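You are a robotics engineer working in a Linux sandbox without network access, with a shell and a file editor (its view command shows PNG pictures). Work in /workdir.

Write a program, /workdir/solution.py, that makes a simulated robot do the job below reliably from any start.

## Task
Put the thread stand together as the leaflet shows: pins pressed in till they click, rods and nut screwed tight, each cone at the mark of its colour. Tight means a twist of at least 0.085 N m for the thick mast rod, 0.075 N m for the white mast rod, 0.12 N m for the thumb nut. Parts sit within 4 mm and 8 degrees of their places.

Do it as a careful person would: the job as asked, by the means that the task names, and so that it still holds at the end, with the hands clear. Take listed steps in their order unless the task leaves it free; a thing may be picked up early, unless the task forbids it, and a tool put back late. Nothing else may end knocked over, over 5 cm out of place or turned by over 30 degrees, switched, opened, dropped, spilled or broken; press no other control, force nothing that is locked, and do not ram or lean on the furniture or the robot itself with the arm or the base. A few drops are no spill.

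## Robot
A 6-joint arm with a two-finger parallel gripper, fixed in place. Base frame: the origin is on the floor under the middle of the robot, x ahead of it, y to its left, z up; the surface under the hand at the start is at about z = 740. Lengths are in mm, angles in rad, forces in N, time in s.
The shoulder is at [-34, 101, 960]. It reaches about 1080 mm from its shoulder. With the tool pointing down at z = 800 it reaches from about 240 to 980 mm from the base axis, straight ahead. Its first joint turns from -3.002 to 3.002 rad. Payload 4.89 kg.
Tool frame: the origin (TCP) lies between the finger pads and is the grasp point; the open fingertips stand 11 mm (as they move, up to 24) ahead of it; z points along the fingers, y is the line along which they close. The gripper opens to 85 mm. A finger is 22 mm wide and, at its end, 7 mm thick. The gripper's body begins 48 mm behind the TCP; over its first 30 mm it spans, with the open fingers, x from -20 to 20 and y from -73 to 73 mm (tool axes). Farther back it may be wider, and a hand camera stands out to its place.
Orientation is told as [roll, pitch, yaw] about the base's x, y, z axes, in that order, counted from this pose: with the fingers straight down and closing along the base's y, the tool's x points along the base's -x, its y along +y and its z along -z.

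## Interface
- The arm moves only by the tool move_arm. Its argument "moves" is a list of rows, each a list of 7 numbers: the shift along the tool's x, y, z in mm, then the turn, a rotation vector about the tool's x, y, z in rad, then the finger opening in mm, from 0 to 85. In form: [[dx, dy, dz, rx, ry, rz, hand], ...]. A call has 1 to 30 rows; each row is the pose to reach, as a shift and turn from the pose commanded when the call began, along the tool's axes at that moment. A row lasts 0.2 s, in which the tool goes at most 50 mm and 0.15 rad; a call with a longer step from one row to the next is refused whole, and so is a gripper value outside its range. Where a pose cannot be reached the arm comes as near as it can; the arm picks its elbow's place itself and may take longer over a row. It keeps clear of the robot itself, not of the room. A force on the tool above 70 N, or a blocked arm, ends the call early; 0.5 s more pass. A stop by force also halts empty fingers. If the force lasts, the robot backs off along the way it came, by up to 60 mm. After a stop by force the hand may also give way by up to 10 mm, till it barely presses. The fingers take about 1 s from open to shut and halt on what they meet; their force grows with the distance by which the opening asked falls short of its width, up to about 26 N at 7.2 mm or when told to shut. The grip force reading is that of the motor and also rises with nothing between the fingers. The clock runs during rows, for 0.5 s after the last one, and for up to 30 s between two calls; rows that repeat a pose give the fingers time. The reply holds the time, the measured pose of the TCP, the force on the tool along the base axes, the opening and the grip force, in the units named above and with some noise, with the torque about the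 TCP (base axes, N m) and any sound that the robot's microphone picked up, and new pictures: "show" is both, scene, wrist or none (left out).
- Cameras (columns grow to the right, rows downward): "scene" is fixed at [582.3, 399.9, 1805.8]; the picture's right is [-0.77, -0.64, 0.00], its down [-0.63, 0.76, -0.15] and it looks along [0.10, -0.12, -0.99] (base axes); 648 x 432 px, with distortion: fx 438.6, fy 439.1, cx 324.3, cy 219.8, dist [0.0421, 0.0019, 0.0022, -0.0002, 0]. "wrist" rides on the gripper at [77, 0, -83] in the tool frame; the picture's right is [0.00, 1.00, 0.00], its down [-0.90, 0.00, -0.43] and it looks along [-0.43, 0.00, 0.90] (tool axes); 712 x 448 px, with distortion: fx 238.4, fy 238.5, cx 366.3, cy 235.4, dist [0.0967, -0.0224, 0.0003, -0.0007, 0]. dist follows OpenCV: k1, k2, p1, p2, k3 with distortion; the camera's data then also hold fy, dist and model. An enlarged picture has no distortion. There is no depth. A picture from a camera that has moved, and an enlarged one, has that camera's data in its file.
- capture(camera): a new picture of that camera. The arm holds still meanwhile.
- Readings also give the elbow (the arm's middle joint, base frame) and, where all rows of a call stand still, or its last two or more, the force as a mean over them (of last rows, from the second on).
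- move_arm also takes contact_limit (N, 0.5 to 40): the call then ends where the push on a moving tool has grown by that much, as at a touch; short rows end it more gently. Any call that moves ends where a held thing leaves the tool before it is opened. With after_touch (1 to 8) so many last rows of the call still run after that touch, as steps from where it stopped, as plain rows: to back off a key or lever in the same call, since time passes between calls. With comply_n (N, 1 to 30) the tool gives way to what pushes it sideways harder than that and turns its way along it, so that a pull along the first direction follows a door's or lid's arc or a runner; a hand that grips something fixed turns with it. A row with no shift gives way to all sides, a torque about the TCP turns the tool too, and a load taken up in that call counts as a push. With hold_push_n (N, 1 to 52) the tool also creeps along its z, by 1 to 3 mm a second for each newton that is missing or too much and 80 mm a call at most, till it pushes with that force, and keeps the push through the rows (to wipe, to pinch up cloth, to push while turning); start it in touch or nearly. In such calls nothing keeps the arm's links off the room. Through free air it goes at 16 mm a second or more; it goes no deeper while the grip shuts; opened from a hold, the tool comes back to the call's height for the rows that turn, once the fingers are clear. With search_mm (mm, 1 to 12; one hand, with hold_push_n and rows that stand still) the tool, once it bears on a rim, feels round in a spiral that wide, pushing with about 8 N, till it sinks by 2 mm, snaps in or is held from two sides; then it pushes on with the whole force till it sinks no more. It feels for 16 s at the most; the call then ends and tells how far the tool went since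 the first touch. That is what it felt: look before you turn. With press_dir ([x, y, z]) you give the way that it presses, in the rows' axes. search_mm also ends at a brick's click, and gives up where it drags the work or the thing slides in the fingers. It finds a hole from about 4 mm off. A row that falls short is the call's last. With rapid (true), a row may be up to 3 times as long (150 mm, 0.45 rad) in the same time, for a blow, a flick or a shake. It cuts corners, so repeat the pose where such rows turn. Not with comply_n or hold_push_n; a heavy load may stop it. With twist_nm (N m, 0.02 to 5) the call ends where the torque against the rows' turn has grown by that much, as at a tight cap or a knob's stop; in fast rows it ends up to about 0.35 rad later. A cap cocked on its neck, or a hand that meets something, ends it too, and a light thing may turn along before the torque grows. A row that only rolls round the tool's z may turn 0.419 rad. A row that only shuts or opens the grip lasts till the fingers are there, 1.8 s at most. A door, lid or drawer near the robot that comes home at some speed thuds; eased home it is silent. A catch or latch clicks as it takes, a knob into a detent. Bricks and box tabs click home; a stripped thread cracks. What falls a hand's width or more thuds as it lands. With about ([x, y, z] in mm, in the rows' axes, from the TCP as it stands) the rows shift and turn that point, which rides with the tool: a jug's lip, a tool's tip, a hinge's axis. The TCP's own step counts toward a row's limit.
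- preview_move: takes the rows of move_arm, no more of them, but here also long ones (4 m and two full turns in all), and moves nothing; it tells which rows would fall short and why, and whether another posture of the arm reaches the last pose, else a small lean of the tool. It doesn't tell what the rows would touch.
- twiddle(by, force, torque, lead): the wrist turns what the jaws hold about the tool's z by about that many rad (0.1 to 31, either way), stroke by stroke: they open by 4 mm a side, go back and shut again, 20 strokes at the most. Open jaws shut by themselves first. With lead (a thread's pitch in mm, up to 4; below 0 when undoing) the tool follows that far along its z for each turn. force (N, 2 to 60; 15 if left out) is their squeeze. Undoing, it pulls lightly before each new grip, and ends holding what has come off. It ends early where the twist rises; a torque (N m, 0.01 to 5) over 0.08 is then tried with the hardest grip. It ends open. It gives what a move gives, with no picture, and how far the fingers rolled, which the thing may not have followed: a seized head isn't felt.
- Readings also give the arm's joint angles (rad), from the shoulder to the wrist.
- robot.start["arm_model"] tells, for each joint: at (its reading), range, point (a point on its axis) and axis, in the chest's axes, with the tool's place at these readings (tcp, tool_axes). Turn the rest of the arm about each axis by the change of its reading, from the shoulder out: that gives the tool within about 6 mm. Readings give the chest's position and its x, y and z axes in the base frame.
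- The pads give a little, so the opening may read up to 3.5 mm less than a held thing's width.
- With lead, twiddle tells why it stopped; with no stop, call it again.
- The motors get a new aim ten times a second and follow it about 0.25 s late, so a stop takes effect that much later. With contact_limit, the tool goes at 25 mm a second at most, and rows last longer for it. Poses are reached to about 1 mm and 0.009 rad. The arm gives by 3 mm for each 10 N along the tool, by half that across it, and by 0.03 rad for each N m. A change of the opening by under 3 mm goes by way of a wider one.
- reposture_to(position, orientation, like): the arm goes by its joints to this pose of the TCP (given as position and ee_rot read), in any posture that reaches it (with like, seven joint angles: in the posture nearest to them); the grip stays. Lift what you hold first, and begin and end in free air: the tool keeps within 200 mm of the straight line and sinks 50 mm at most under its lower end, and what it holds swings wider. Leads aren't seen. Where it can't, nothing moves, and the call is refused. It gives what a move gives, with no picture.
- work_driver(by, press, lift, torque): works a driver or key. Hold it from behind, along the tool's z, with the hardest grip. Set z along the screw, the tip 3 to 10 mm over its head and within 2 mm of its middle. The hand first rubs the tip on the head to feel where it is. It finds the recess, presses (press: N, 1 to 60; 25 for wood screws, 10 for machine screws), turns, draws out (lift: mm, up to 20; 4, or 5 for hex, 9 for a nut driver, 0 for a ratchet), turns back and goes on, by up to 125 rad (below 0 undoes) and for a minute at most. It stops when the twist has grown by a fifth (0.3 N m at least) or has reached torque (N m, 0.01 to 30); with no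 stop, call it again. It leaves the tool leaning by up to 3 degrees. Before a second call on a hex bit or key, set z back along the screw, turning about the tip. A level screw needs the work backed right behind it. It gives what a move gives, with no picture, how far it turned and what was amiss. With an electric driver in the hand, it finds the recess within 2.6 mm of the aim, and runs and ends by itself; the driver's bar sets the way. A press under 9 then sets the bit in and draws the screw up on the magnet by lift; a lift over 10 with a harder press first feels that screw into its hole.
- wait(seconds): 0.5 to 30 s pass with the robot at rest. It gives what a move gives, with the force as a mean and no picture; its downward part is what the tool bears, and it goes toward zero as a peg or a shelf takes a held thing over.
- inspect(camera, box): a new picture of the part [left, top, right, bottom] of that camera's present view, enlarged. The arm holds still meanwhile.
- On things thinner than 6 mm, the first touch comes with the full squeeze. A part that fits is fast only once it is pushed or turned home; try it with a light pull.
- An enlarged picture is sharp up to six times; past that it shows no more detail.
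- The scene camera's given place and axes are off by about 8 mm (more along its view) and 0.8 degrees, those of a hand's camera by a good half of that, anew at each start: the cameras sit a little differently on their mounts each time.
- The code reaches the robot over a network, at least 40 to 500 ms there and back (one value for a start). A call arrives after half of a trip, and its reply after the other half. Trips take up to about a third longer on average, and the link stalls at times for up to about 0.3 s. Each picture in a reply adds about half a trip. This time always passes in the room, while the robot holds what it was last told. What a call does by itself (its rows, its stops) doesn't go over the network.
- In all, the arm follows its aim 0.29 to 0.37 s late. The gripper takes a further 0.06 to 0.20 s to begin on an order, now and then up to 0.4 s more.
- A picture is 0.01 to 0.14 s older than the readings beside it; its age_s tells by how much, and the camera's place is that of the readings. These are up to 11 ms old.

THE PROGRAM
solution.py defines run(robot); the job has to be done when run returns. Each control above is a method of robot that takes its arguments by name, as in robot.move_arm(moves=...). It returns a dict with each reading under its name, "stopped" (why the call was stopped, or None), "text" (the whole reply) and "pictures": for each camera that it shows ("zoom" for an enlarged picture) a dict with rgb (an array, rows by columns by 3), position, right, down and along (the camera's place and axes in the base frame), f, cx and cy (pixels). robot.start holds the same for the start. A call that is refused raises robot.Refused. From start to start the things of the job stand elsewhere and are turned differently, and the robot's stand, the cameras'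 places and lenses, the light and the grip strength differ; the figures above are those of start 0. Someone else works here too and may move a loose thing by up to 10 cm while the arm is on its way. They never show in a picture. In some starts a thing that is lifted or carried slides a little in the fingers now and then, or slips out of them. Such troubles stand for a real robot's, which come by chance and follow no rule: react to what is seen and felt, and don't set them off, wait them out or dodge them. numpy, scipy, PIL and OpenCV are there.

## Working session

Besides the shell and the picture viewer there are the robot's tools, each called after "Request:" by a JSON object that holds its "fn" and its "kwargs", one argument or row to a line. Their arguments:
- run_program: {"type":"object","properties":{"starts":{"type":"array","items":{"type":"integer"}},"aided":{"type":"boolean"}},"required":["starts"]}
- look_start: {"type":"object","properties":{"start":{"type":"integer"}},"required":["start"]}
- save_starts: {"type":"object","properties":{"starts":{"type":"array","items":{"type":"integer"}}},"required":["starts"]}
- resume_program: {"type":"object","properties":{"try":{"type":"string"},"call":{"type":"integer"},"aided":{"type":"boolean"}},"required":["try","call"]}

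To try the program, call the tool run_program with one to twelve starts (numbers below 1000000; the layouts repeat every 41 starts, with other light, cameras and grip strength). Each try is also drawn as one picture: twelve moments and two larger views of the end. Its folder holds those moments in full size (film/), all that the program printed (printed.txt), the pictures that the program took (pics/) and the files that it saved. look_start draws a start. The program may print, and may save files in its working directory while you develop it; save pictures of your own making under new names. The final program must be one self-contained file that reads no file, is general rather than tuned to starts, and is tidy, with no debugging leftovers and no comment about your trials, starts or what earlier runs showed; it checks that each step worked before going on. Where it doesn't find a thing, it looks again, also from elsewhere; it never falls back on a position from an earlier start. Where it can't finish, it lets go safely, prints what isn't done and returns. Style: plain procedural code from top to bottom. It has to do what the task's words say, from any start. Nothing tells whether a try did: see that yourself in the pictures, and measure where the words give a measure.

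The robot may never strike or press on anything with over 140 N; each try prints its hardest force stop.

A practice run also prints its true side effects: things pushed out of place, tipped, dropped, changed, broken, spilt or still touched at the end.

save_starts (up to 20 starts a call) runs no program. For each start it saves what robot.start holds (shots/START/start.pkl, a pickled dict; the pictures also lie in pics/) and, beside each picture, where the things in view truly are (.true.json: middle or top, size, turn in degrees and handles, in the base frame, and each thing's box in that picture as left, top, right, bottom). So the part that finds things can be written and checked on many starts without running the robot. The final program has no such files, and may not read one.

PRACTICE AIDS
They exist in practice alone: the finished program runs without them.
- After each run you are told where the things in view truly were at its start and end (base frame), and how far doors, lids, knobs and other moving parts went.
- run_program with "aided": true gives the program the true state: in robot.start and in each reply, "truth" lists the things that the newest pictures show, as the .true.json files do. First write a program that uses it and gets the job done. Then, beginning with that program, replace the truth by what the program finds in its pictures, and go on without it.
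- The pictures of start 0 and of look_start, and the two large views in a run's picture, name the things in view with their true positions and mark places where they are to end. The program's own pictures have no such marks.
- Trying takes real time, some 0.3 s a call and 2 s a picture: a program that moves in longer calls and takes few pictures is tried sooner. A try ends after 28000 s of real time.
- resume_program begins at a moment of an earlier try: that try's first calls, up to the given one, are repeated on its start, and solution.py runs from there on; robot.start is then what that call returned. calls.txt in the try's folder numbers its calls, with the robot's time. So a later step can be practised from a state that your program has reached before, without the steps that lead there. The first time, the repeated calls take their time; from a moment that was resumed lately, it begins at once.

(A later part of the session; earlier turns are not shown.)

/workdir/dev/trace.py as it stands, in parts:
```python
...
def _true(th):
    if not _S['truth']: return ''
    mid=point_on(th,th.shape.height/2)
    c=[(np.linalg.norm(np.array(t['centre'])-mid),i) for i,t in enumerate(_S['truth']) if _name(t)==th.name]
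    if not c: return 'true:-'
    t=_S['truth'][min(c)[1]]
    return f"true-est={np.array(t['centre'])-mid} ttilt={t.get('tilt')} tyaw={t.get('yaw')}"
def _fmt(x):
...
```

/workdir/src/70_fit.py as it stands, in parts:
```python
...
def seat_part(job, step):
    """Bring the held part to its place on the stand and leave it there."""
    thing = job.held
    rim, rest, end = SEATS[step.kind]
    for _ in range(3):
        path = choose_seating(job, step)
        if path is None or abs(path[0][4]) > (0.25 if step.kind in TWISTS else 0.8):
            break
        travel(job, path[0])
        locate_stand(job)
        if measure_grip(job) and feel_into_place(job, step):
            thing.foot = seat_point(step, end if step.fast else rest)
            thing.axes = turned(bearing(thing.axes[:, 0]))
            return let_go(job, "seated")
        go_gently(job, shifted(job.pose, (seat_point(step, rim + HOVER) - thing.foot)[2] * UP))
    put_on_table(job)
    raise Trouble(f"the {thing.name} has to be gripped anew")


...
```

```bash
cd /workdir && python3 summ.py 021 | sed 's/the //g; s/slipped out of fingers/SLIP/g; s/has to be gripped anew/REGRIP/; s/NOTE //g; s/DROP.*{/{/; s/true-est=//' | cut -c1-230
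```

```text
== 021_start7
   29 thick rod: {('thick mast rod', 646.0, 109.0, 808.0, 0)} !48 thick rod SLIP
   48 thick rod: search 1 spots found(lean0 [ 0.4 -0.7  0.2] ttilt=0 ) 0.2 5.5
   146 pin: {('spool pin', 550.0, 122.0, 780.0, 0), ('spool pin', 538.0, 202.0, 744.0, 90), ( !164 pin SLIP
   164 pin: search 3 spots found(lean90 [-0.3 -0.2  1.3] ttilt=90 ) putdown@202 [p68 mv0.4,1.2 lean91.1 err0.3,-2.2 tilt90] !213 pin REGRIP
   213 pin: putdown@223 !232 pin REGRIP
   267 pin: {('spool pin', 593.0, 110.0, 780.0, 0), ('spool pin', 622.0, 312.0, 780.0, 177),  !286 pin SLIP
   286 pin: search 4 spots found(lean110 [-0.4 -0.9  1.6] ttilt=112 ) putdown@320 [p101 mv0.2,0.3 lean93.2 err1.9,-4.0 tilt92] !329 pin REGRIP
   329 pin: putdown@339 !348 pin REGRIP
   384 pin: {('spool pin', 609.0, 223.0, 780.0, 1), ('spool pin', 659.0, 245.0, 760.0, 90), ( !402 pin SLIP
   402 pin: search 5 spots found(lean89 [-0.3 -0.4  1. ] ttilt=90 ) 0.1 3.2c
   462 holder: {('cone holder', 556.0, 605.0, 758.0, 0), ('cone holder', 526.0, 309.0, 754.0, !483 holder SLIP
   483 holder: search 5 spots found(lean98 [ 0.3 -1.1  1.6] ttilt=98 ) putdown@521 !530 holder REGRIP
   562 holder: {('cone holder', 692.0, 506.0, 758.0, 0), ('cone holder', 506.0, 252.0, 758.0, !582 holder SLIP
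   582 holder: search 7 spots no found(lean0 [-0.4 -1.2  0.5] ttilt=0 ) 0.1 14.8
   650 holder: {('cone holder', 734.0, 440.0, 754.0, 98), ('cone holder', 609.0, 223.0, 774.0 !671 holder SLIP
   671 holder: search 8 spots no found(lean98 [ 0.1 -0.3  1.3] ttilt=98 ) putdown@717 !727 holder REGRIP
   727 holder: putdown@737 !746 holder REGRIP
   746 holder: putdown@756 !764 holder REGRIP
   764 holder: putdown@774 !783 holder REGRIP
   783 holder: putdown@793 !803 holder REGRIP
   803 holder: putdown@813 !821 holder REGRIP
   821 holder: putdown@831 !839 holder REGRIP
== 021_start8
   29 thick rod: {('thick mast rod', 536.0, -273.0, 765.0, 90)} !47 thick rod SLIP
   47 thick rod: search 2 spots found(lean90 [-0.2  0.4  0.4] ttilt=90 ) putdown@82 !92 thick rod REGRIP
   213 pin: {('spool pin', 554.0, -272.0, 760.0, 90), ('spool pin', 533.0, -469.0, 780. !231 pin SLIP
   231 pin: search 4 spots found(lean90 [-0.7  0.7  0.5] ttilt=90 ) !263 fingers met something on their way to pin
   263 pin: !270 fingers met something on their way to pin
   270 pin: !278 fingers met something on their way to pin
   278 pin: !288 hand met something on its way
   288 pin: !297 hand met something on its way
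   297 pin: !305 fingers met something on their way to pin
   305 pin: !313 fingers met something on their way to pin
== 021_start9
   113 pin: {('spool pin', 698.0, 401.0, 791.0, 0), ('spool pin', 682.0, 178.0, 780.0, 0), (' !129 pin SLIP
   129 pin: search 3 spots found(lean0 [ 0.2 -0.4 -0.1] ttilt=0 ) -0.5 3.3c
   185 pin: {('spool pin', 682.0, 178.0, 780.0, 0), ('spool pin', 656.0, 253.0, 744.0, 90), ( !205 pin SLIP
   205 pin: search 5 spots no found(lean90 [-0.1 -0.4  0.4] ttilt=90 ) putdown@249 !258 pin REGRIP
   258 pin: [p71 mv0.5,-3.8 lean2.5 err-0.8,4.1 tilt180] -4.0 3.4c
   321 holder: {('cone holder', 753.0, 596.0, 758.0, 0), ('cone holder', 804.0, 599.0, 754.0, !342 holder SLIP
   342 holder: search 7 spots no found(lean6 [ 57.9 274.2  18.6] ttilt=0 ) !373 there is no room to grip holder
   373 holder: !374 there is no room to grip holder
   374 holder: !375 there is no room to grip holder
   375 holder: !376 there is no room to grip holder
   376 holder: !377 there is no room to grip holder
   377 holder: !378 there is no room to grip holder
   378 holder: !379 there is no room to grip holder
== 021_start10
   29 thick rod: {('thick mast rod', 686.0, 226.0, 788.0, 0)} !46 thick rod SLIP
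   46 thick rod: search 2 spots found(lean0 [-0.7  0.4 -0.5] ttilt=0 ) 0.2 5.3
   176 pin: {('spool pin', 603.0, 322.0, 775.0, 0), ('spool pin', 638.0, 193.0, 780.0, 0), (' !192 pin SLIP
   192 pin: search 3 spots found(lean0 [-0.2  0.8 -0.2] ttilt=0 ) [p65 mv-0.8,5.1 lean1.9 err1.8,-5.2 tilt0] 5.0 [p66 mv2.7,0.1 lean1.3 err-1.2,-0.4 tilt2] 3.0c
   247 pin: {('spool pin', 663.0, 444.0, 780.0, 3), ('spool pin', 638.0, 193.0, 780.0, 0), (' !265 pin SLIP
   265 pin: search 4 spots found(lean0 [-0.5  0.9 -0.8] ttilt=1 ) -0.3 2.6c
   354 holder: !362 holder is not where it was seen
   362 holder: search 5 spots found(lean0 [-1.   0.3 -0.3] ttilt=0 ) {('cone holder', 611.0, 561.0, 758.0, 0), ('cone holder', 384.0, 380.0, 754.0, !407 holder SLIP
   407 holder: search 5 spots found(lean99 [-1.1  0.4  0.7] ttilt=98 ) putdown@441 !450 holder REGRIP
   480 holder: {('cone holder', 672.0, 689.0, 758.0, 0), ('cone holder', 663.0, 443.0, 774.0, !499 holder SLIP
   499 holder: search 6 spots found(lean99 [-0.5  0.3  0.6] ttilt=98 ) putdown@534 !544 holder REGRIP
   606 red cone: rimq0.38 15.1
   631 green cone: {('green thread cone', 777.0, 544.0, 762.0, 94)} !648 green cone SLIP
   648 green cone: search 7 spots no no no no found(lean94 [-0.5  0.6 -0.2] ttilt=94 ) putdown@706 !715 green cone REGRIP
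   739 blue cone: {('blue thread cone', 779.0, 503.0, 762.0, 94)} !756 blue cone SLIP
   756 blue cone: search 7 spots no no no no found(lean94 [-1.  -0.2 -0.3] ttilt=94 ) putdown@814 !823 blue cone REGRIP
   823 blue cone: rimq0.27 14.8
   845 white rod: {('white mast rod', 664.0, 182.0, 768.0, 90)} !862 white rod SLIP
   862 white rod: search 5 spots found(lean90 [-0.8  0.2 -0.3] ttilt=90 ) putdown@896 !905 white rod REGRIP
   1004 ring: {('thread guide ring', 531.0, 273.0, 753.0, 14)} !1023 ring SLIP
   1023 ring: search 6 spots found(lean12 [-1.2  0.4  0.5] ttilt=14 ) -0.1 15.2
   1079 nut: {('thumb nut', 831.0, 311.0, 748.0, 0)} !1101 nut SLIP
   1101 nut: search 7 spots no no no no found(lean0 [-1.2  0.6 -0.5] ttilt=0 ) -1.0 0.7c
```

```bash
cd /workdir && wc -l src/*.py && cat src/10_head.py src/20_arm.py src/25_shape.py src/30_camera.py
```

```text
   14 src/10_head.py
  177 src/20_arm.py
   31 src/25_shape.py
  144 src/30_camera.py
  272 src/35_things.py
   33 src/40_calibrate.py
  217 src/45_find.py
  128 src/50_clear.py
  148 src/55_look.py
  152 src/57_lost.py
  161 src/60_pick.py
  273 src/70_fit.py
   53 src/90_main.py
 1803 total
"""Assemble the thread stand: thick rod, pins, holders, cones, white rod, guide ring, thumb nut.

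Lengths are in mm and angles in rad. A hand pose is [x, y, z, yaw, tilt]: the fingers always
close along a level line, and a positive tilt points them away from the hand camera.
"""
from copy import copy
from types import SimpleNamespace

import cv2
import numpy as np
from scipy import ndimage
from scipy.optimize import least_squares
from scipy.spatial.transform import Rotation

# ---------------------------------------------------------------- arm

SHOULDER = np.array([60.0, 0.0, 960.0])
UPPER_ARM, FOREARM, WRIST_SIDE, WRIST_LINK, WRIST_TO_TCP = 425.0, 392.0, 134.0, 100.0, 242.0
ROBOT_POLE = np.array([-80.0, -167.0, 960.0])
TOOL_DOWN = np.diag([-1.0, 1.0, -1.0])
UP = np.array([0.0, 0.0, 1.0])


class Trouble(Exception):
    """A step did not work out; the message says what was seen or felt."""


def wrap(angle, period=2 * np.pi):
    return (angle + period / 2) % period - period / 2


def heading(angle):
    return np.array([np.cos(angle), np.sin(angle), 0.0])


def bearing(vector):
    return np.arctan2(vector[1], vector[0])


def tool_axes(pose):
    c, s, ct, st = np.cos(pose[3]), np.sin(pose[3]), np.cos(pose[4]), np.sin(pose[4])
    return np.array([[-c * ct, -s, c * st], [-s * ct, c, s * st], [-st, 0.0, -ct]])


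def arm_links(pose):
    """Elbow, wrist joints and last joint angle for a pose, or None if it is out of reach."""
    axes = tool_axes(pose)
    wrist = pose[:3] - WRIST_TO_TCP * axes[:, 2]
    radius = np.hypot(*(wrist - SHOULDER)[:2])
    if radius < WRIST_SIDE + 60:
        return None
    swing = bearing(wrist - SHOULDER) - np.arcsin(WRIST_SIDE / radius)
    ahead, side = heading(swing), heading(swing + np.pi / 2)
    link = np.cross(side, axes[:, 2])
    if np.linalg.norm(link) < 0.35:
        return None
    link /= np.linalg.norm(link)
    corner = wrist + WRIST_LINK * link
    out, rise = (corner - SHOULDER) @ ahead, corner[2] - SHOULDER[2]
    span = np.hypot(out, rise)
    if not 150 < span < UPPER_ARM + FOREARM - 1.5:
        return None
    lift = np.arctan2(rise, out) + np.arccos(
        (span ** 2 + UPPER_ARM ** 2 - FOREARM ** 2) / (2 * span * UPPER_ARM))
    roll = np.arctan2(np.cross(link, axes[:, 0]) @ axes[:, 2], link @ axes[:, 0])
    roll = swing - pose[3] + wrap(roll - swing + pose[3])
    if abs(roll) > 2.98 or not -2.3 < swing < 2.0:
        return None
    elbow_out = UPPER_ARM * np.cos(lift)
    pole_out, pole_side = (ROBOT_POLE - SHOULDER) @ ahead, (ROBOT_POLE - SHOULDER) @ side
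    if (np.hypot(max(elbow_out - pole_out, pole_out - out, 0), pole_side) < 88
            or np.hypot(elbow_out - pole_out, max(33 - pole_side, pole_side - WRIST_SIDE, 0)) < 120):
        return None
    elbow = SHOULDER + elbow_out * ahead + UPPER_ARM * np.sin(lift) * UP
    return SimpleNamespace(elbow=elbow, forearm_end=corner - WRIST_SIDE * side, corner=corner,
                           wrist=wrist, roll=roll, stretch=span)


def natural_yaw(point):
    """The yaw with the last joint in the middle of its range: the camera is on the robot's side."""
    offset = np.asarray(point)[:2] - SHOULDER[:2]
    return bearing(offset) - np.arcsin(min(1.0, WRIST_SIDE / np.hypot(*offset)))


def hand_pose(point, yaw, tilt=0.0):
    middle = natural_yaw(point)
    return np.array([*point, middle + wrap(yaw - middle), tilt])


def note_reply(job, reply):
    job.reply = reply
    job.tcp = np.array(reply["position"], float)
    job.axes = Rotation.from_euler("xyz", reply["ee_rot"]).as_matrix() @ TOOL_DOWN
    job.width = reply["gripper_width"]
    job.sounds += " ".join(line for line in reply["text"].split("\n") if line.startswith("heard"))
    if job.held:
        job.held.foot, job.held.axes = job.tcp + job.axes @ job.grip_foot, job.axes @ job.grip_axes


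def note_grip(job):
    """Note where the held thing sits in the hand; the fingers centre it."""
    job.grip_foot, job.grip_axes = (job.held.foot - job.tcp) @ job.axes, job.axes.T @ job.held.axes
    job.grip_foot[1] = 0.0
    axis = job.grip_axes[:, 2]
    job.grip_axes = Rotation.from_rotvec(np.cross(axis, axis * [1, 0, 1])).as_matrix() @ job.grip_axes


def adopt_measured_pose(job):
    """Take the measured pose as the commanded one, after a call that chose its own end."""
    job.aim, job.aim_axes, job.trust = job.tcp.copy(), job.axes.copy(), 1
    swing, roll = job.reply["joint angles"][0], job.reply["joint angles"][6]
    yaw = bearing(job.axes[:, 1]) - np.pi / 2
    tilt = np.arctan2(job.axes[:, 2] @ heading(yaw), -job.axes[2, 2])
    job.pose = np.array([*job.tcp, swing - roll + wrap(yaw - swing + roll), tilt])


def check_held(job):
    """Raise if the fingers have shut on nothing."""
    mean_force(job, 1.0)
    if job.width < job.grip_width / 2:
        lost, job.held = job.held, None
        lost.place = "unseen"
        set_fingers(job, 20)
        raise Trouble(f"the {lost.name} slipped out of the fingers")


def send_rows(job, poses, **options):
    """One call through these poses. Returns why it ended early, or None."""
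    rows = [[*(job.aim_axes.T @ (pose[:3] - job.aim)),
             *Rotation.from_matrix(job.aim_axes.T @ tool_axes(pose)).as_rotvec(), job.opening]
            for pose in poses]
    first = job.pose
    note_reply(job, job.robot.move_arm(moves=np.round(rows, 4).tolist(), **options))
    stop = job.reply["stopped"]
    if not stop and "out of reach" in job.reply["text"]:
        stop = "out of reach"
    if job.held and (job.width < job.grip_width / 2 or "left the tool" in (stop or "")):
        adopt_measured_pose(job)
        check_held(job)
    if stop and "row's line" in stop and np.allclose(first[3:], poses[-1][3:], atol=0.02):
        way = poses[-1][:3] - first[:3]
        share = (job.tcp - first[:3]) @ way / max(way @ way, 1e-9)
        job.pose, job.trust = np.array([*(first[:3] + share * way), *poses[-1][3:]]), 3
    elif stop:
        adopt_measured_pose(job)
        return stop
    else:
        job.pose = np.array(poses[-1], float)
    job.aim, job.aim_axes = job.pose[:3].copy(), tool_axes(job.pose)
    if not stop and np.linalg.norm(job.reply["wrist_force"]) < 2.5:
        job.trust = min(job.trust + 1, 12)
        slip = Rotation.from_matrix(job.axes @ job.aim_axes.T).as_rotvec()
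        job.aim += (job.tcp - job.aim) / job.trust
        job.aim_axes = Rotation.from_rotvec(slip / job.trust).as_matrix() @ job.aim_axes
    return stop


def move(job, *waypoints, step=45.0, turn=0.13, settle=1, **options):
    """Go through the waypoints in straight lines, easing in and out of fast moves."""
    corners = np.array([job.pose, *waypoints], float)
    legs = np.diff(corners, axis=0)
    rows = np.maximum(np.linalg.norm(legs[:, :3], axis=1) / step, np.linalg.norm(legs[:, 3:], axis=1) / turn)
    marks = np.concatenate([[0.0], np.cumsum(rows + 1e-6)])
    count = max(1, int(np.ceil(marks[-1] - 0.01)))
    poses = []
    for part in np.array_split(np.arange(count), -(-count // 24)):
        shares = np.ones(len(part))
        if step > 10 and len(part) > 1:
            shares = np.concatenate([[0.35, 0.65], shares[2:], [0.65, 0.35]])
        at = (part[0] + np.cumsum(shares)) * marks[-1] / count
        poses = list(np.stack([np.interp(at, marks, column) for column in corners.T], axis=1))
        stop = send_rows(job, poses + [poses[-1]] * settle, **options)
        if stop:
            return stop
    return None


def shifted(pose, shift):
    return pose + np.array([*shift, 0.0, 0.0])


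def set_fingers(job, opening):
    job.opening = float(np.clip(opening, 0.0, 85.0))
    note_reply(job, job.robot.move_arm(moves=[[0, 0, 0, 0, 0, 0, job.opening]]))


def mean_force(job, seconds=0.6):
    note_reply(job, job.robot.wait(seconds=seconds))
    return np.array(job.reply.get("mean force", job.reply["wrist_force"]), float)


def fingertip_lead(opening):
    """How far the fingertips stand ahead of the TCP."""
    return np.sqrt(57.5 ** 2 - (opening / 2 - 5.7) ** 2) - 33.2


def hand_balls(opening):
    """Rows of x, y, z and radius, in tool axes, that cover the fingers, the gripper and the camera."""
    half, tip = opening / 2, fingertip_lead(opening)
    finger = [[x, half + y, tip - z, 0] for x in (-11, -4, 4, 11) for y in (0, 7.5) for z in (0, 9, 18, 27)]
    finger += [[x, half + y, tip - z, 7] for x in (-7, 7) for y, z in ((8, 37), (16, 45), (25, 51))]
    finger += [[x, y, z, 8] for x in (-12, 12) for y, z in ((half + 8, tip - 45), (half / 2 + 10, tip / 2 - 61))]
    finger += [[x, y, z, 8] for x in (-6, 6) for y, z in ((half / 2 + 43, tip - 68), (58, tip - 88))]
    middle = [[0, 0, -76, 22], [0, 0, -105, 39], [0, 0, -140, 41], [0, 0, -180, 43], [0, 0, -215, 46],
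              [50, 0, -112, 22], [82, 0, -98, 26]]
    return np.array(finger + [[x, -y, z, r] for x, y, z, r in finger] + middle, float)


def arm_balls(pose, balls):
    """The hand's balls and those of the arm's links in the base frame, or None if out of reach."""
    links = arm_links(pose)
    if links is None:
        return None
    side = links.corner - links.forearm_end
    chain = [(links.wrist, links.corner, 58, 3), (links.corner, links.forearm_end, 58, 3),
             (links.forearm_end, links.elbow, 52, 8), (links.elbow + side, SHOULDER + side, 66, 7),
             (links.elbow, links.elbow + side, 68, 2)]
    rows = [np.column_stack([np.linspace(start, end, count), np.full(count, radius)])
            for start, end, radius, count in chain]
    return np.vstack([np.column_stack([pose[:3] + balls[:, :3] @ tool_axes(pose).T, balls[:, 3]]), *rows])


# ---------------------------------------------------------------- cameras

WOOD_CHROMA = np.array([0.28, -0.37])
TABLE_HEIGHT, SCENE_REACH = 740.0, 580.0


def make_view(picture, mount=np.zeros(6), whole=None, hand=None):
    """A picture with its camera's pose, corrected by a shift and a turn in the camera's own axes.
    An enlarged picture is told its whole picture, and one from the hand where the fingers are."""
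    axes = np.stack([picture["right"], picture["down"], picture["along"]], axis=1)
    return SimpleNamespace(
        rgb=picture["rgb"], given=picture, centre=picture["position"] + axes @ mount[:3],
        axes=axes @ Rotation.from_rotvec(mount[3:]).as_matrix(),
        focal=np.array([picture["f"], picture.get("fy", picture["f"])]),
        middle=np.array([picture["cx"], picture["cy"]]) - 0.5, dist=picture.get("dist"),
        native_focal=(whole or picture)["f"], hand=hand, edges={}, tones=None, wood=None)


def project(view, points):
    """Pixel columns and rows of points; points behind or far beside the camera land far outside."""
    local = (np.asarray(points, float) - view.centre) @ view.axes
    depth = np.maximum(local[..., 2], 1e-3)
    x, y = local[..., 0] / depth, local[..., 1] / depth
    if view.dist is not None:
        k1, k2, p1, p2, k3 = view.dist
        r2 = np.minimum(x * x + y * y, 3.2)
        gain = 1 + r2 * (k1 + r2 * (k2 + r2 * k3))
        x, y = (x * gain + 2 * p1 * x * y + p2 * (r2 + 2 * x * x),
                y * gain + 2 * p2 * x * y + p1 * (r2 + 2 * y * y))
    return np.clip(np.stack([x, y], axis=-1) * view.focal + view.middle, -2e4, 2e4)


def unproject(view, pixels, height):
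    """Where the rays through these pixels meet the level plane at this height."""
    flat = (np.asarray(pixels, float).reshape(-1, 2) - view.middle) / view.focal
    if view.dist is not None:
        flat = cv2.undistortPoints(flat[:, None], np.eye(3), np.asarray(view.dist, float))[:, 0]
    rays = np.column_stack([flat, np.ones(len(flat))]) @ view.axes.T
    return view.centre + rays * ((height - view.centre[2]) / np.minimum(rays[:, 2], -1e-3))[:, None]


def sample(image, pixels):
    """Image values at pixel positions of any shape; zero outside the image."""
    flat = np.asarray(pixels, np.float32).reshape(-1, 2)
    padded = np.zeros((-(-len(flat) // 1024) * 1024, 2), np.float32)
    padded[:len(flat)] = flat
    values = cv2.remap(image, padded.reshape(-1, 1024, 2), None, cv2.INTER_LINEAR)
    return values.reshape(-1, *image.shape[2:])[:len(flat)].reshape(pixels.shape[:-1] + image.shape[2:])


def in_picture(view, pixels, border=2):
    rows, columns = view.rgb.shape[:2]
    return np.all((pixels >= border) & (pixels <= np.array([columns, rows]) - 1 - border), axis=-1)


def level_grid(centre, half, cell):
    """Points of a square level grid; rows run along y and columns along x."""
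    ticks = np.arange(-round(half / cell), round(half / cell) + 1) * cell
    x, y = np.meshgrid(centre[0] + ticks, centre[1] + ticks)
    return np.stack([x, y, np.full_like(x, centre[2])], axis=-1)


def log_colours(rgb):
    """Per pixel: log of red over green, log of blue over green, log of brightness."""
    linear = rgb.astype(np.float32) + 4.0
    logs = np.log(linear)
    return np.stack([logs[..., 0] - logs[..., 1], logs[..., 2] - logs[..., 1],
                     np.log(linear.mean(axis=-1))], axis=-1)


def wood_colour(rgb):
    """Log colour of the table top, as the most common colour near that of wood."""
    logs = log_colours(rgb[::3, ::3]).reshape(-1, 3)
    logs = logs[logs[:, 2] > np.percentile(logs[:, 2], 50)]
    chroma = WOOD_CHROMA
    for radius in (0.32, 0.22, 0.15, 0.1, 0.07, 0.07):
        near = np.linalg.norm(logs[:, :2] - chroma, axis=1) < radius
        if near.any():
            chroma = np.median(logs[near, :2], axis=0)
    return np.array([*chroma, np.median(logs[near if near.any() else slice(None), 2])], np.float32)


def box_around(view, points, margin):
    """The picture box, of the picture's own shape and at most six times enlarged, that holds the points."""
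    size = np.array(view.rgb.shape[1::-1], float)
    pixels = project(view, points)
    low, high = pixels.min(axis=0) - margin, pixels.max(axis=0) + margin
    extent = size * np.clip(((high - low) / size).max(), 1 / 6, 1.0)
    corner = np.clip((low + high - extent) / 2, 0, size - extent)
    return [int(round(value)) for value in (*corner, *(corner + extent))]


def hand_view(job, pose=None):
    """The hand camera's view, without a new picture, for the present or a planned pose."""
    tcp, axes = (job.tcp, job.axes) if pose is None else (pose[:3], tool_axes(pose))
    view = make_view(job.hand_picture, job.mount)
    turn = axes @ job.hand_picture_axes.T
    view.centre, view.axes = tcp + turn @ (view.centre - job.hand_picture_tcp), turn @ view.axes
    return view


def take_hand_picture(job, points=None, margin=12):
    """A picture from the hand camera, enlarged about the points if there are any."""
    if points is None:
        picture = job.robot.capture(camera="wrist")["pictures"]["wrist"]
    else:
        box = box_around(hand_view(job), points, margin)
        picture = job.robot.inspect(camera="wrist", box=box)["pictures"]["zoom"]
    view = make_view(picture, job.mount, job.hand_picture, (job.tcp, job.axes, job.width))
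    view.wood = job.hand_wood
    return view


def take_scene_mosaic(job, zoom=3):
    """One sharp picture of the table, always of the same frame, joined from enlarged tiles."""
    whole = make_view(job.robot.start["pictures"]["scene"])
    size = np.array(whole.rgb.shape[1::-1])
    half = whole.focal * SCENE_REACH / (whole.centre[2] - TABLE_HEIGHT)
    low, high = (np.clip(whole.middle + side * half, 0, size).astype(int) for side in (-1, 1))
    tile = size // zoom + 8
    counts = np.maximum(np.ceil((high - low - 8) / (tile - 8)), 1).astype(int)
    joined = dict(whole.given, f=whole.focal[0] * zoom, cx=(whole.given["cx"] - low[0]) * zoom,
                  cy=(whole.given["cy"] - low[1]) * zoom, dist=None)
    joined["fy"] = joined["f"]
    shape = tuple(int(n) for n in (high - low) * zoom)
    total, weight = np.zeros((shape[1], shape[0], 3), np.float32), np.zeros(shape[::-1], np.float32)
    for left in np.linspace(low[0], max(low[0], high[0] - tile[0]), counts[0]):
        for top in np.linspace(low[1], max(low[1], high[1] - tile[1]), counts[1]):
            corner = np.minimum([left, top], size - tile).astype(int)
            box = [*corner.tolist(), *(corner + tile).tolist()]
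            part = job.robot.inspect(camera="scene", box=box)["pictures"]["zoom"]
            scale = joined["f"] / part["f"]
            warp = np.array([[scale, 0, joined["cx"] - 0.5 - scale * (part["cx"] - 0.5)],
                             [0, scale, joined["cy"] - 0.5 - scale * (part["cy"] - 0.5)]])
            feather = np.minimum(ndimage.distance_transform_cdt(np.pad(np.ones(part["rgb"].shape[:2]), 1))[1:-1, 1:-1],
                                 20).astype(np.float32)
            total += cv2.warpAffine(part["rgb"] * feather[..., None], warp, shape)
            weight += cv2.warpAffine(feather, warp, shape)
    joined["rgb"] = np.round(total / np.maximum(weight, 1e-6)[..., None]).astype(np.uint8)
    view = make_view(joined, job.scene_mount, whole.given)
    view.wood, view.arm_pose = wood_colour(view.rgb), job.pose
    return view
```

```bash
cd /workdir && cat src/35_things.py src/40_calibrate.py
```

```text
# ---------------------------------------------------------------- things and their outlines

COLOURS = ("red", "green", "blue")
SOCKET_RADIUS, DOT_RADIUS, BASE_HEIGHT = 52.0, 84.0, 16.0
RACK_HOLES = [(-100.0, "pin"), (-55.0, "pin"), (-10.0, "pin"), (45.0, "thick rod"), (100.0, "white rod")]
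RACK_FLOOR = 5.0
WALL_GAP, LEAFLET_HEIGHT = 22.0, 270.0
THIRDS = np.arange(3) * 2 * np.pi / 3


def make_shape(slices, rims, lines=(), bulk=(), stretch=0.0):
    """A turned shape. Slices are [bottom, top, bottom radius, top radius]; rims are level circles
    [x, y, height, radius]; lines are straight edges; bulk is further room that the thing takes."""
    return SimpleNamespace(slices=np.array(slices, float), rims=rims, lines=lines, stretch=stretch,
                           bulk=np.array([*slices, *bulk], float), height=max(row[1] for row in slices))


BASE_MARKS = [(*(distance * heading(angle))[:2], BASE_HEIGHT, radius) for angle in THIRDS
              for distance, radius in ((SOCKET_RADIUS, 12.3), (DOT_RADIUS, 5.0))]
RING_EYES = [(*(50.7 * heading(angle))[:2], 6, 4.1) for angle in np.arange(6) * np.pi / 3]
SHAPES = {
    "base": make_shape([[0, 14, 92, 92], [14, 16, 92, 90], [16, 28, 3, 3]], [(0, 0, 14, 92), *BASE_MARKS]),
    "rack": make_shape([[0, 20, 25, 25]], [], stretch=110.0, lines=[
        [(-125, side, 18), (125, side, 18)] for side in (-25, 25)] + [
        [(end, -25, 18), (end, 25, 18)] for end in (-125, 125)]),
    "pin": make_shape([[0, 67, 4, 4], [67, 70, 4, 2.4]], [(0, 0, 1.5, 3.9), (0, 0, 70, 2.4)]),
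    "thick rod": make_shape([[0, 84.6, 9, 9], [84.6, 97, 2.9, 2.9]],
                            [(0, 0, 0.6, 9), (0, 0, 85, 8.25), (0, 0, 97, 1.8)]),
    "white rod": make_shape([[0, 74.6, 8, 8], [74.6, 96, 2.9, 2.9]],
                            [(0, 0, 0.6, 8), (0, 0, 75, 7.25), (0, 0, 96, 1.8)]),
    "holder": make_shape([[0, 9, 15.8, 15.4], [9, 31, 15.4, 12.1], [31, 36, 12.1, 9.6]],
                         [(0, 0, 0, 5.9), (0, 0, 0.5, 15.65), (0, 0, 36, 9.45), (0, 0, 36, 5.9),
                          (0, 0, 34.3, 4.35)]),
    "cone": make_shape([[0, 3, 26, 26], [3, 11, 21, 21], [11, 76, 25.2, 19.6], [76, 79, 19.6, 18],
                        [79, 85, 12.2, 11.7]],
                       [(0, 0, 0.5, 26), (0, 0, 11.3, 25.2), (0, 0, 79, 18), (0, 0, 80, 12.2), (0, 0, 85, 11.6),
                        (0, 0, 85, 8.4)]),
    "ring": make_shape([[0, 12, 12.5, 12.5]],
                       [(0, 0, 12, 12.2), (0, 0, 12, 3.5), (0, 0, 6, 44.4), (0, 0, 6, 47), *RING_EYES],
                       lines=[[distance * heading(angle) + side * heading(angle + np.pi / 2) + 6 * UP
                               for distance in (15, 43)] for angle in THIRDS for side in (-1.1, 1.1)],
                       bulk=[[4, 8, 57, 57]]),
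    "nut": make_shape([[0, 4.5, 7.5, 7.5], [4.5, 15, 12.9, 12.9], [15, 16, 12.9, 11.8]],
                      [(0, 0, 0, 3.9), (0, 0, 0.3, 7.3), (0, 0, 5, 12.85), (0, 0, 16, 11.8), (0, 0, 16, 3.35)]),
}


def turned(yaw):
    return Rotation.from_rotvec(yaw * UP).as_matrix()


def leaning(yaw, lean):
    """Axes that lean from the upright toward a heading."""
    return Rotation.from_rotvec(lean * heading(yaw + np.pi / 2)).as_matrix()


class Thing:
    """A thing stands on its foot and points along the last of its axes.
    Its place is "unseen", "loose", "held", "seated" (on the stand) or "done"."""

    def __init__(self, kind, foot, axes=np.eye(3), colour=None, place="loose"):
        self.kind, self.colour, self.shape = kind, colour, SHAPES[kind]
        self.name = f"{colour} {kind}" if colour else kind
        self.foot, self.axes, self.place = np.array(foot, float), np.array(axes), place


def point_on(thing, height):
    return thing.foot + height * thing.axes[:, 2]


def middle_of(thing):
    return point_on(thing, thing.shape.height / 2)


def height_span(thing):
    """The heights of a thing's lowest and highest points."""
    centres = thing.foot[2] + thing.shape.bulk[:, :2] * thing.axes[2, 2]
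    rises = thing.shape.bulk[:, 2:] * np.hypot(*thing.axes[:2, 2])
    return (centres - rises).min(), (centres + rises).max()


def hull_of(thing, slices):
    """Points on the surface of these slices of a thing."""
    return thing.foot + np.array([
        radius * heading(angle) + height * UP for bottom, top, bottom_radius, top_radius in slices
        for height, radius in np.linspace((bottom, bottom_radius), (top, top_radius), 3)
        for angle in np.linspace(0, 2 * np.pi, 4 + int(radius / 3), endpoint=False)]) @ thing.axes.T


def gaps_to(thing, points, slices):
    """Distances from the points to these slices of a thing; below zero inside."""
    local = (points - thing.foot) @ thing.axes
    spread = np.hypot(np.maximum(np.abs(local[..., 0]) - thing.shape.stretch, 0), local[..., 1])
    gaps = np.inf
    for bottom, top, bottom_radius, top_radius in slices:
        beside = spread - np.interp(local[..., 2], (bottom, top), (bottom_radius, top_radius))
        beyond = np.maximum(bottom - local[..., 2], local[..., 2] - top)
        gaps = np.minimum(gaps, np.hypot(np.maximum(beside, 0), np.maximum(beyond, 0))
                          + np.minimum(np.maximum(beside, beyond), 0))
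    return gaps


def in_base_frame(thing, outline):
    return np.hstack([thing.foot + outline[:, :3] @ thing.axes.T, outline[:, 3:] @ thing.axes.T])


def circle_outline(rim, spacing):
    x, y, height, radius = rim
    angles = np.linspace(0, 2 * np.pi, int(np.clip(2 * np.pi * radius / spacing, 16, 72)), endpoint=False)
    c, s = np.cos(angles), np.sin(angles)
    return np.column_stack([x + radius * c, y + radius * s, np.full_like(c, height), -s, c, 0 * c])


def outline_of(thing, view, spacing=2.0, sides=True):
    """Rows of a point and a tangent, in the base frame, along the thing's edges as the camera sees them."""
    eye = (view.centre - thing.foot) @ thing.axes
    lines = list(thing.shape.lines)
    for bottom, top, bottom_radius, top_radius in thing.shape.slices:
        level = bottom_radius + (top_radius - bottom_radius) * (eye[2] - bottom) / (top - bottom)
        if sides and not thing.shape.stretch and abs(level) < 0.95 * np.hypot(*eye[:2]):
            for side in (-1, 1):
                way = heading(bearing(eye) + side * np.arccos(level / np.hypot(*eye[:2])))
                lines.append([bottom_radius * way + bottom * UP, top_radius * way + top * UP])
    rows = [circle_outline(rim, spacing) for rim in thing.shape.rims]
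    for start, end in np.array(lines, float).reshape(-1, 2, 3):
        seen = np.linalg.norm(np.cross(end - start, eye - start)) / np.linalg.norm(eye - start)
        count = int(np.clip(seen / spacing, 1, 40))
        points = start + np.outer((np.arange(count) + 0.5) / count, end - start)
        rows.append(np.hstack([points, np.tile((end - start) / np.linalg.norm(end - start), (count, 1))]))
    return in_base_frame(thing, np.vstack(rows))


def behind_hand(view, points):
    """Which of the points the fingers and their links hide from the hand camera."""
    tcp, axes, opening = view.hand
    sight = points - view.centre
    lengths = np.linalg.norm(sight, axis=1)[:, None]
    rays = view.centre + sight[:, None] * np.minimum(np.arange(60, 150, 1.5) / lengths, 1)[..., None]
    x, y, z = np.moveaxis((rays - tcp) @ axes, -1, 0)
    out, back = np.abs(y) - opening / 2, fingertip_lead(opening) - z
    return (((np.abs(x) < 12) & (out > -0.5) & (out < 9) & (back > -1))
            | ((np.abs(x) < 10) & (out > 0) & (out < 15) & (back > 18))
            | ((np.abs(x) < 18) & (out > np.minimum(-0.5, (44 - back) * opening / 85)) & (back > 36)
               & (out < 1.1 * back - 29) & (np.abs(y) < 74))
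            | ((np.abs(x) < 22) & (np.abs(y) < 70) & (z < -52))).any(axis=1)


def visible_part(outline, view, things):
    """The outline's rows that are in the picture and hidden neither by the things nor by the hand."""
    outline = outline[in_picture(view, project(view, outline[:, :3]), 4)]
    sight = view.centre - outline[:, :3]
    sight /= np.linalg.norm(sight, axis=1)[:, None]
    rays = outline[:, None, :3] + sight[:, None] * np.geomspace(1.5, 200, 56)[:, None]
    hidden = behind_hand(view, outline[:, :3]) if view.hand else np.zeros(len(outline), bool)
    for thing in things:
        if len(outline) and np.linalg.norm(thing.foot - outline[0, :3]) < 350:
            hidden |= (gaps_to(thing, rays, thing.shape.slices) < -0.35).any(axis=1)
    return outline[~hidden]


def edge_map(view, blur):
    """Per pixel, the colour gradients' structure tensor, scaled so that a faint edge gives about one."""
    if blur not in view.edges:
        mix = np.float32([[1.3, -1.3, 0], [0, -1.3, 1.3], [1 / 3, 1 / 3, 1 / 3]])
        tones = cv2.GaussianBlur(view.rgb.astype(np.float32) @ mix.T, (0, 0), blur)
        faint = (cv2.GaussianBlur(tones[..., 2], (0, 0), 5 * blur)[..., None] + 12) * np.float32(0.014 / blur)
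        across, down = (cv2.Sobel(tones, cv2.CV_32F, *order, scale=0.125) / faint for order in ((1, 0), (0, 1)))
        view.edges[blur] = np.stack([(a * b).sum(axis=-1) for a, b in
                                     ((across, across), (across, down), (down, down))], axis=-1)
    return view.edges[blur]


def edge_strength(edges, pixels, normals):
    """How much the colour changes along the normals at these pixels, less its change across them."""
    xx, xy, yy = np.moveaxis(sample(edges, pixels), -1, 0)
    nx, ny = normals[..., 0], normals[..., 1]
    along = xx * nx * nx + 2 * xy * nx * ny + yy * ny * ny
    return np.sqrt(np.maximum(along - 2 * (xx + yy - along), 0))


def displaced(outline, pivot, motion):
    turn = Rotation.from_rotvec(motion[3:]).as_matrix()
    return np.hstack([pivot + (outline[:, :3] - pivot) @ turn.T + motion[:3], outline[:, 3:] @ turn.T])


def displace(thing, pivot, motion):
    turn = Rotation.from_rotvec(motion[3:]).as_matrix()
    thing.foot, thing.axes = pivot + turn @ (thing.foot - pivot) + motion[:3], turn @ thing.axes


def outline_in_picture(view, outline):
    pixels = project(view, outline[:, :3])
    tangents = project(view, outline[:, :3] + 0.2 * outline[:, 3:]) - pixels
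    return pixels, tangents[:, ::-1] * [1, -1] / (np.linalg.norm(tangents, axis=1)[:, None] + 1e-9)


def edge_scores(view, outline, pivot, motions, blur):
    """For each of many small motions about the pivot, how much of the outline then lies on edges."""
    few = outline[::-(-len(outline) // 120)]
    sweeps = np.eye(6)[:, None, :3] + np.cross(np.eye(6)[:, None, 3:], few[:, :3] - pivot)
    strength = edge_strength(edge_map(view, blur), project(view, few[:, :3] + np.tensordot(motions, sweeps, 1)),
                             outline_in_picture(view, few)[1])
    return (strength / (strength + 1.5)).mean(axis=1)


def fit_outline(view, outline, pivot, freedoms):
    """Move an outline onto the picture's edges. Each freedom is a shift and a turn about the pivot, as
    large as it may be. Returns the motion found and the share of the outline that lies on an edge."""
    if len(outline) < 10:
        return np.zeros(6), 0.0
    freedoms = np.array(freedoms, float)
    pixel = np.median(np.linalg.norm(outline[:, :3] - view.centre, axis=1)) / view.focal[0]
    grain = float(np.clip(np.round(view.focal[0] / view.native_focal * 0.3, 1), 0.8, 1.6))
    sweeps = freedoms[:2, None, :3] + np.cross(freedoms[:2, None, 3:], outline[:, :3] - pivot)
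    reach = np.linalg.norm(sweeps, axis=2).max(axis=1)
    coarse = max(grain, 0.5 * np.round(max(0.5, reach.max() / 40) / pixel / 0.5))
    steps = [np.linspace(-1, 1, 2 * int(np.ceil(size / (coarse * pixel))) + 1) for size in reach]
    trials = np.stack(np.meshgrid(*steps), axis=-1).reshape(-1, 2)
    scores = edge_scores(view, outline, pivot, trials @ freedoms[:2], coarse)
    amounts = np.zeros(len(freedoms))
    amounts[:2] = trials[np.argmax(scores - 0.02 * (trials ** 2).sum(axis=1))]
    tolerance = max(0.45 / pixel, grain)
    for span in (4.0, 2.5, 1.5, 1.5):
        pixels, normals = outline_in_picture(view, displaced(outline, pivot, amounts @ freedoms))
        offsets = np.linspace(-span, span, 25) * tolerance
        strength = edge_strength(edge_map(view, grain), pixels[:, None] + offsets[:, None] * normals[:, None],
                                 normals[:, None])
        left, middle, right = strength[:, :-2], strength[:, 1:-1], strength[:, 2:]
        merit = middle / (middle + 1.5) * ((middle > left) & (middle >= right))
        best = np.argmax(merit * np.exp(-(offsets[1:-1] / span / tolerance) ** 2), axis=1)
        left, middle, right, merit = (a[np.arange(len(best)), best] for a in (left, middle, right, merit))
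        found = offsets[best + 1] + (offsets[1] - offsets[0]) * np.clip(
            (right - left) / (4 * middle - 2 * left - 2 * right + 1e-9), -0.5, 0.5)
        for _ in range(3):
            def misses(values):
                moved = project(view, displaced(outline, pivot, values @ freedoms)[:, :3])
                return (np.sum((moved - pixels) * normals, axis=1) - found) / tolerance
            miss = misses(amounts)
            slopes = np.column_stack([(misses(amounts + 1e-3 * unit) - miss) / 1e-3 for unit in np.eye(len(amounts))])
            weights = merit / (1 + (1.2 * miss / span) ** 2)
            amounts -= np.linalg.solve(slopes.T @ (weights[:, None] * slopes) + 2 * np.eye(len(amounts)),
                                       slopes.T @ (weights * miss) + 2 * amounts)
    return amounts @ freedoms, float(np.mean((np.abs(misses(amounts)) < 1) * np.clip(merit / 0.5, 0, 1)))


def shift_by(vector):
    return [*vector, 0, 0, 0]


def turn_by(vector):
    return [0, 0, 0, *vector]


def level_freedoms(reach, turn=0.0):
    return [shift_by((reach, 0, 0)), shift_by((0, reach, 0)), turn_by(turn * UP)]


def lean_freedoms(angle):
    return [turn_by((angle, 0, 0)), turn_by((0, angle, 0))]


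def fit_things(view, things, freedoms, others=(), pivot=None, **detail):
    """Move things as one body onto their edges in the picture. Returns the share of edges found."""
    pivot = things[0].foot.copy() if pivot is None else pivot
    outline = visible_part(np.vstack([outline_of(thing, view, **detail) for thing in things]),
                           view, [*things, *others])
    motion, quality = fit_outline(view, outline, pivot, freedoms)
    for thing in things:
        displace(thing, pivot, motion)
    return quality


def solve_mount(views, base):
    """The hand camera's error on its mount and the base's true place, from views of the base's marks.
    Returns the mount, and how far the marks then miss, in mm; the base is moved."""
    values = np.array([0, 0, 0, 0, 0, 0, *base.foot, bearing(base.axes[:, 0])])
    for reach in (25.0, 5.0):
        sightings = []
        for raw in views:
            view = make_view(raw.given, values[:6], {"f": raw.native_focal}, raw.hand)
            view.edges = raw.edges
            seen = Thing("base", values[6:9], turned(values[9]))
            for size in (reach, 5.0):
                fit_things(view, [seen], level_freedoms(size, 0.05) + [[0, 0, 12, 0, 0, 0]])
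            for mark in BASE_MARKS:
                middle = seen.foot + seen.axes @ mark[:3]
                outline = visible_part(in_base_frame(seen, circle_outline(mark, 1.0)), view, [])
                motion, quality = fit_outline(view, outline, middle, level_freedoms(3.0))
                if quality > 0.6 and len(outline) > 4 * mark[3]:
                    sightings.append((raw.given, mark[:3], project(view, middle + motion[:3])))
        if len(sightings) < 15:
            return values[:6], np.inf

        def misses(trial):
            rows = [trial[:6] / [60, 60, 60, 0.1, 0.1, 0.1]]
            for picture, mark, pixel in sightings:
                view, point = make_view(picture, trial[:6]), trial[6:9] + turned(trial[9]) @ mark
                rows.append((project(view, point) - pixel) / view.focal * np.linalg.norm(point - view.centre))
            return np.concatenate(rows)
        solution = least_squares(misses, values, loss="soft_l1", f_scale=0.15, x_scale="jac")
        values = solution.x
    base.foot, base.axes = values[6:9], turned(values[9])
    return values[:6], float(np.percentile(np.abs(solution.fun[6:]), 80))
```

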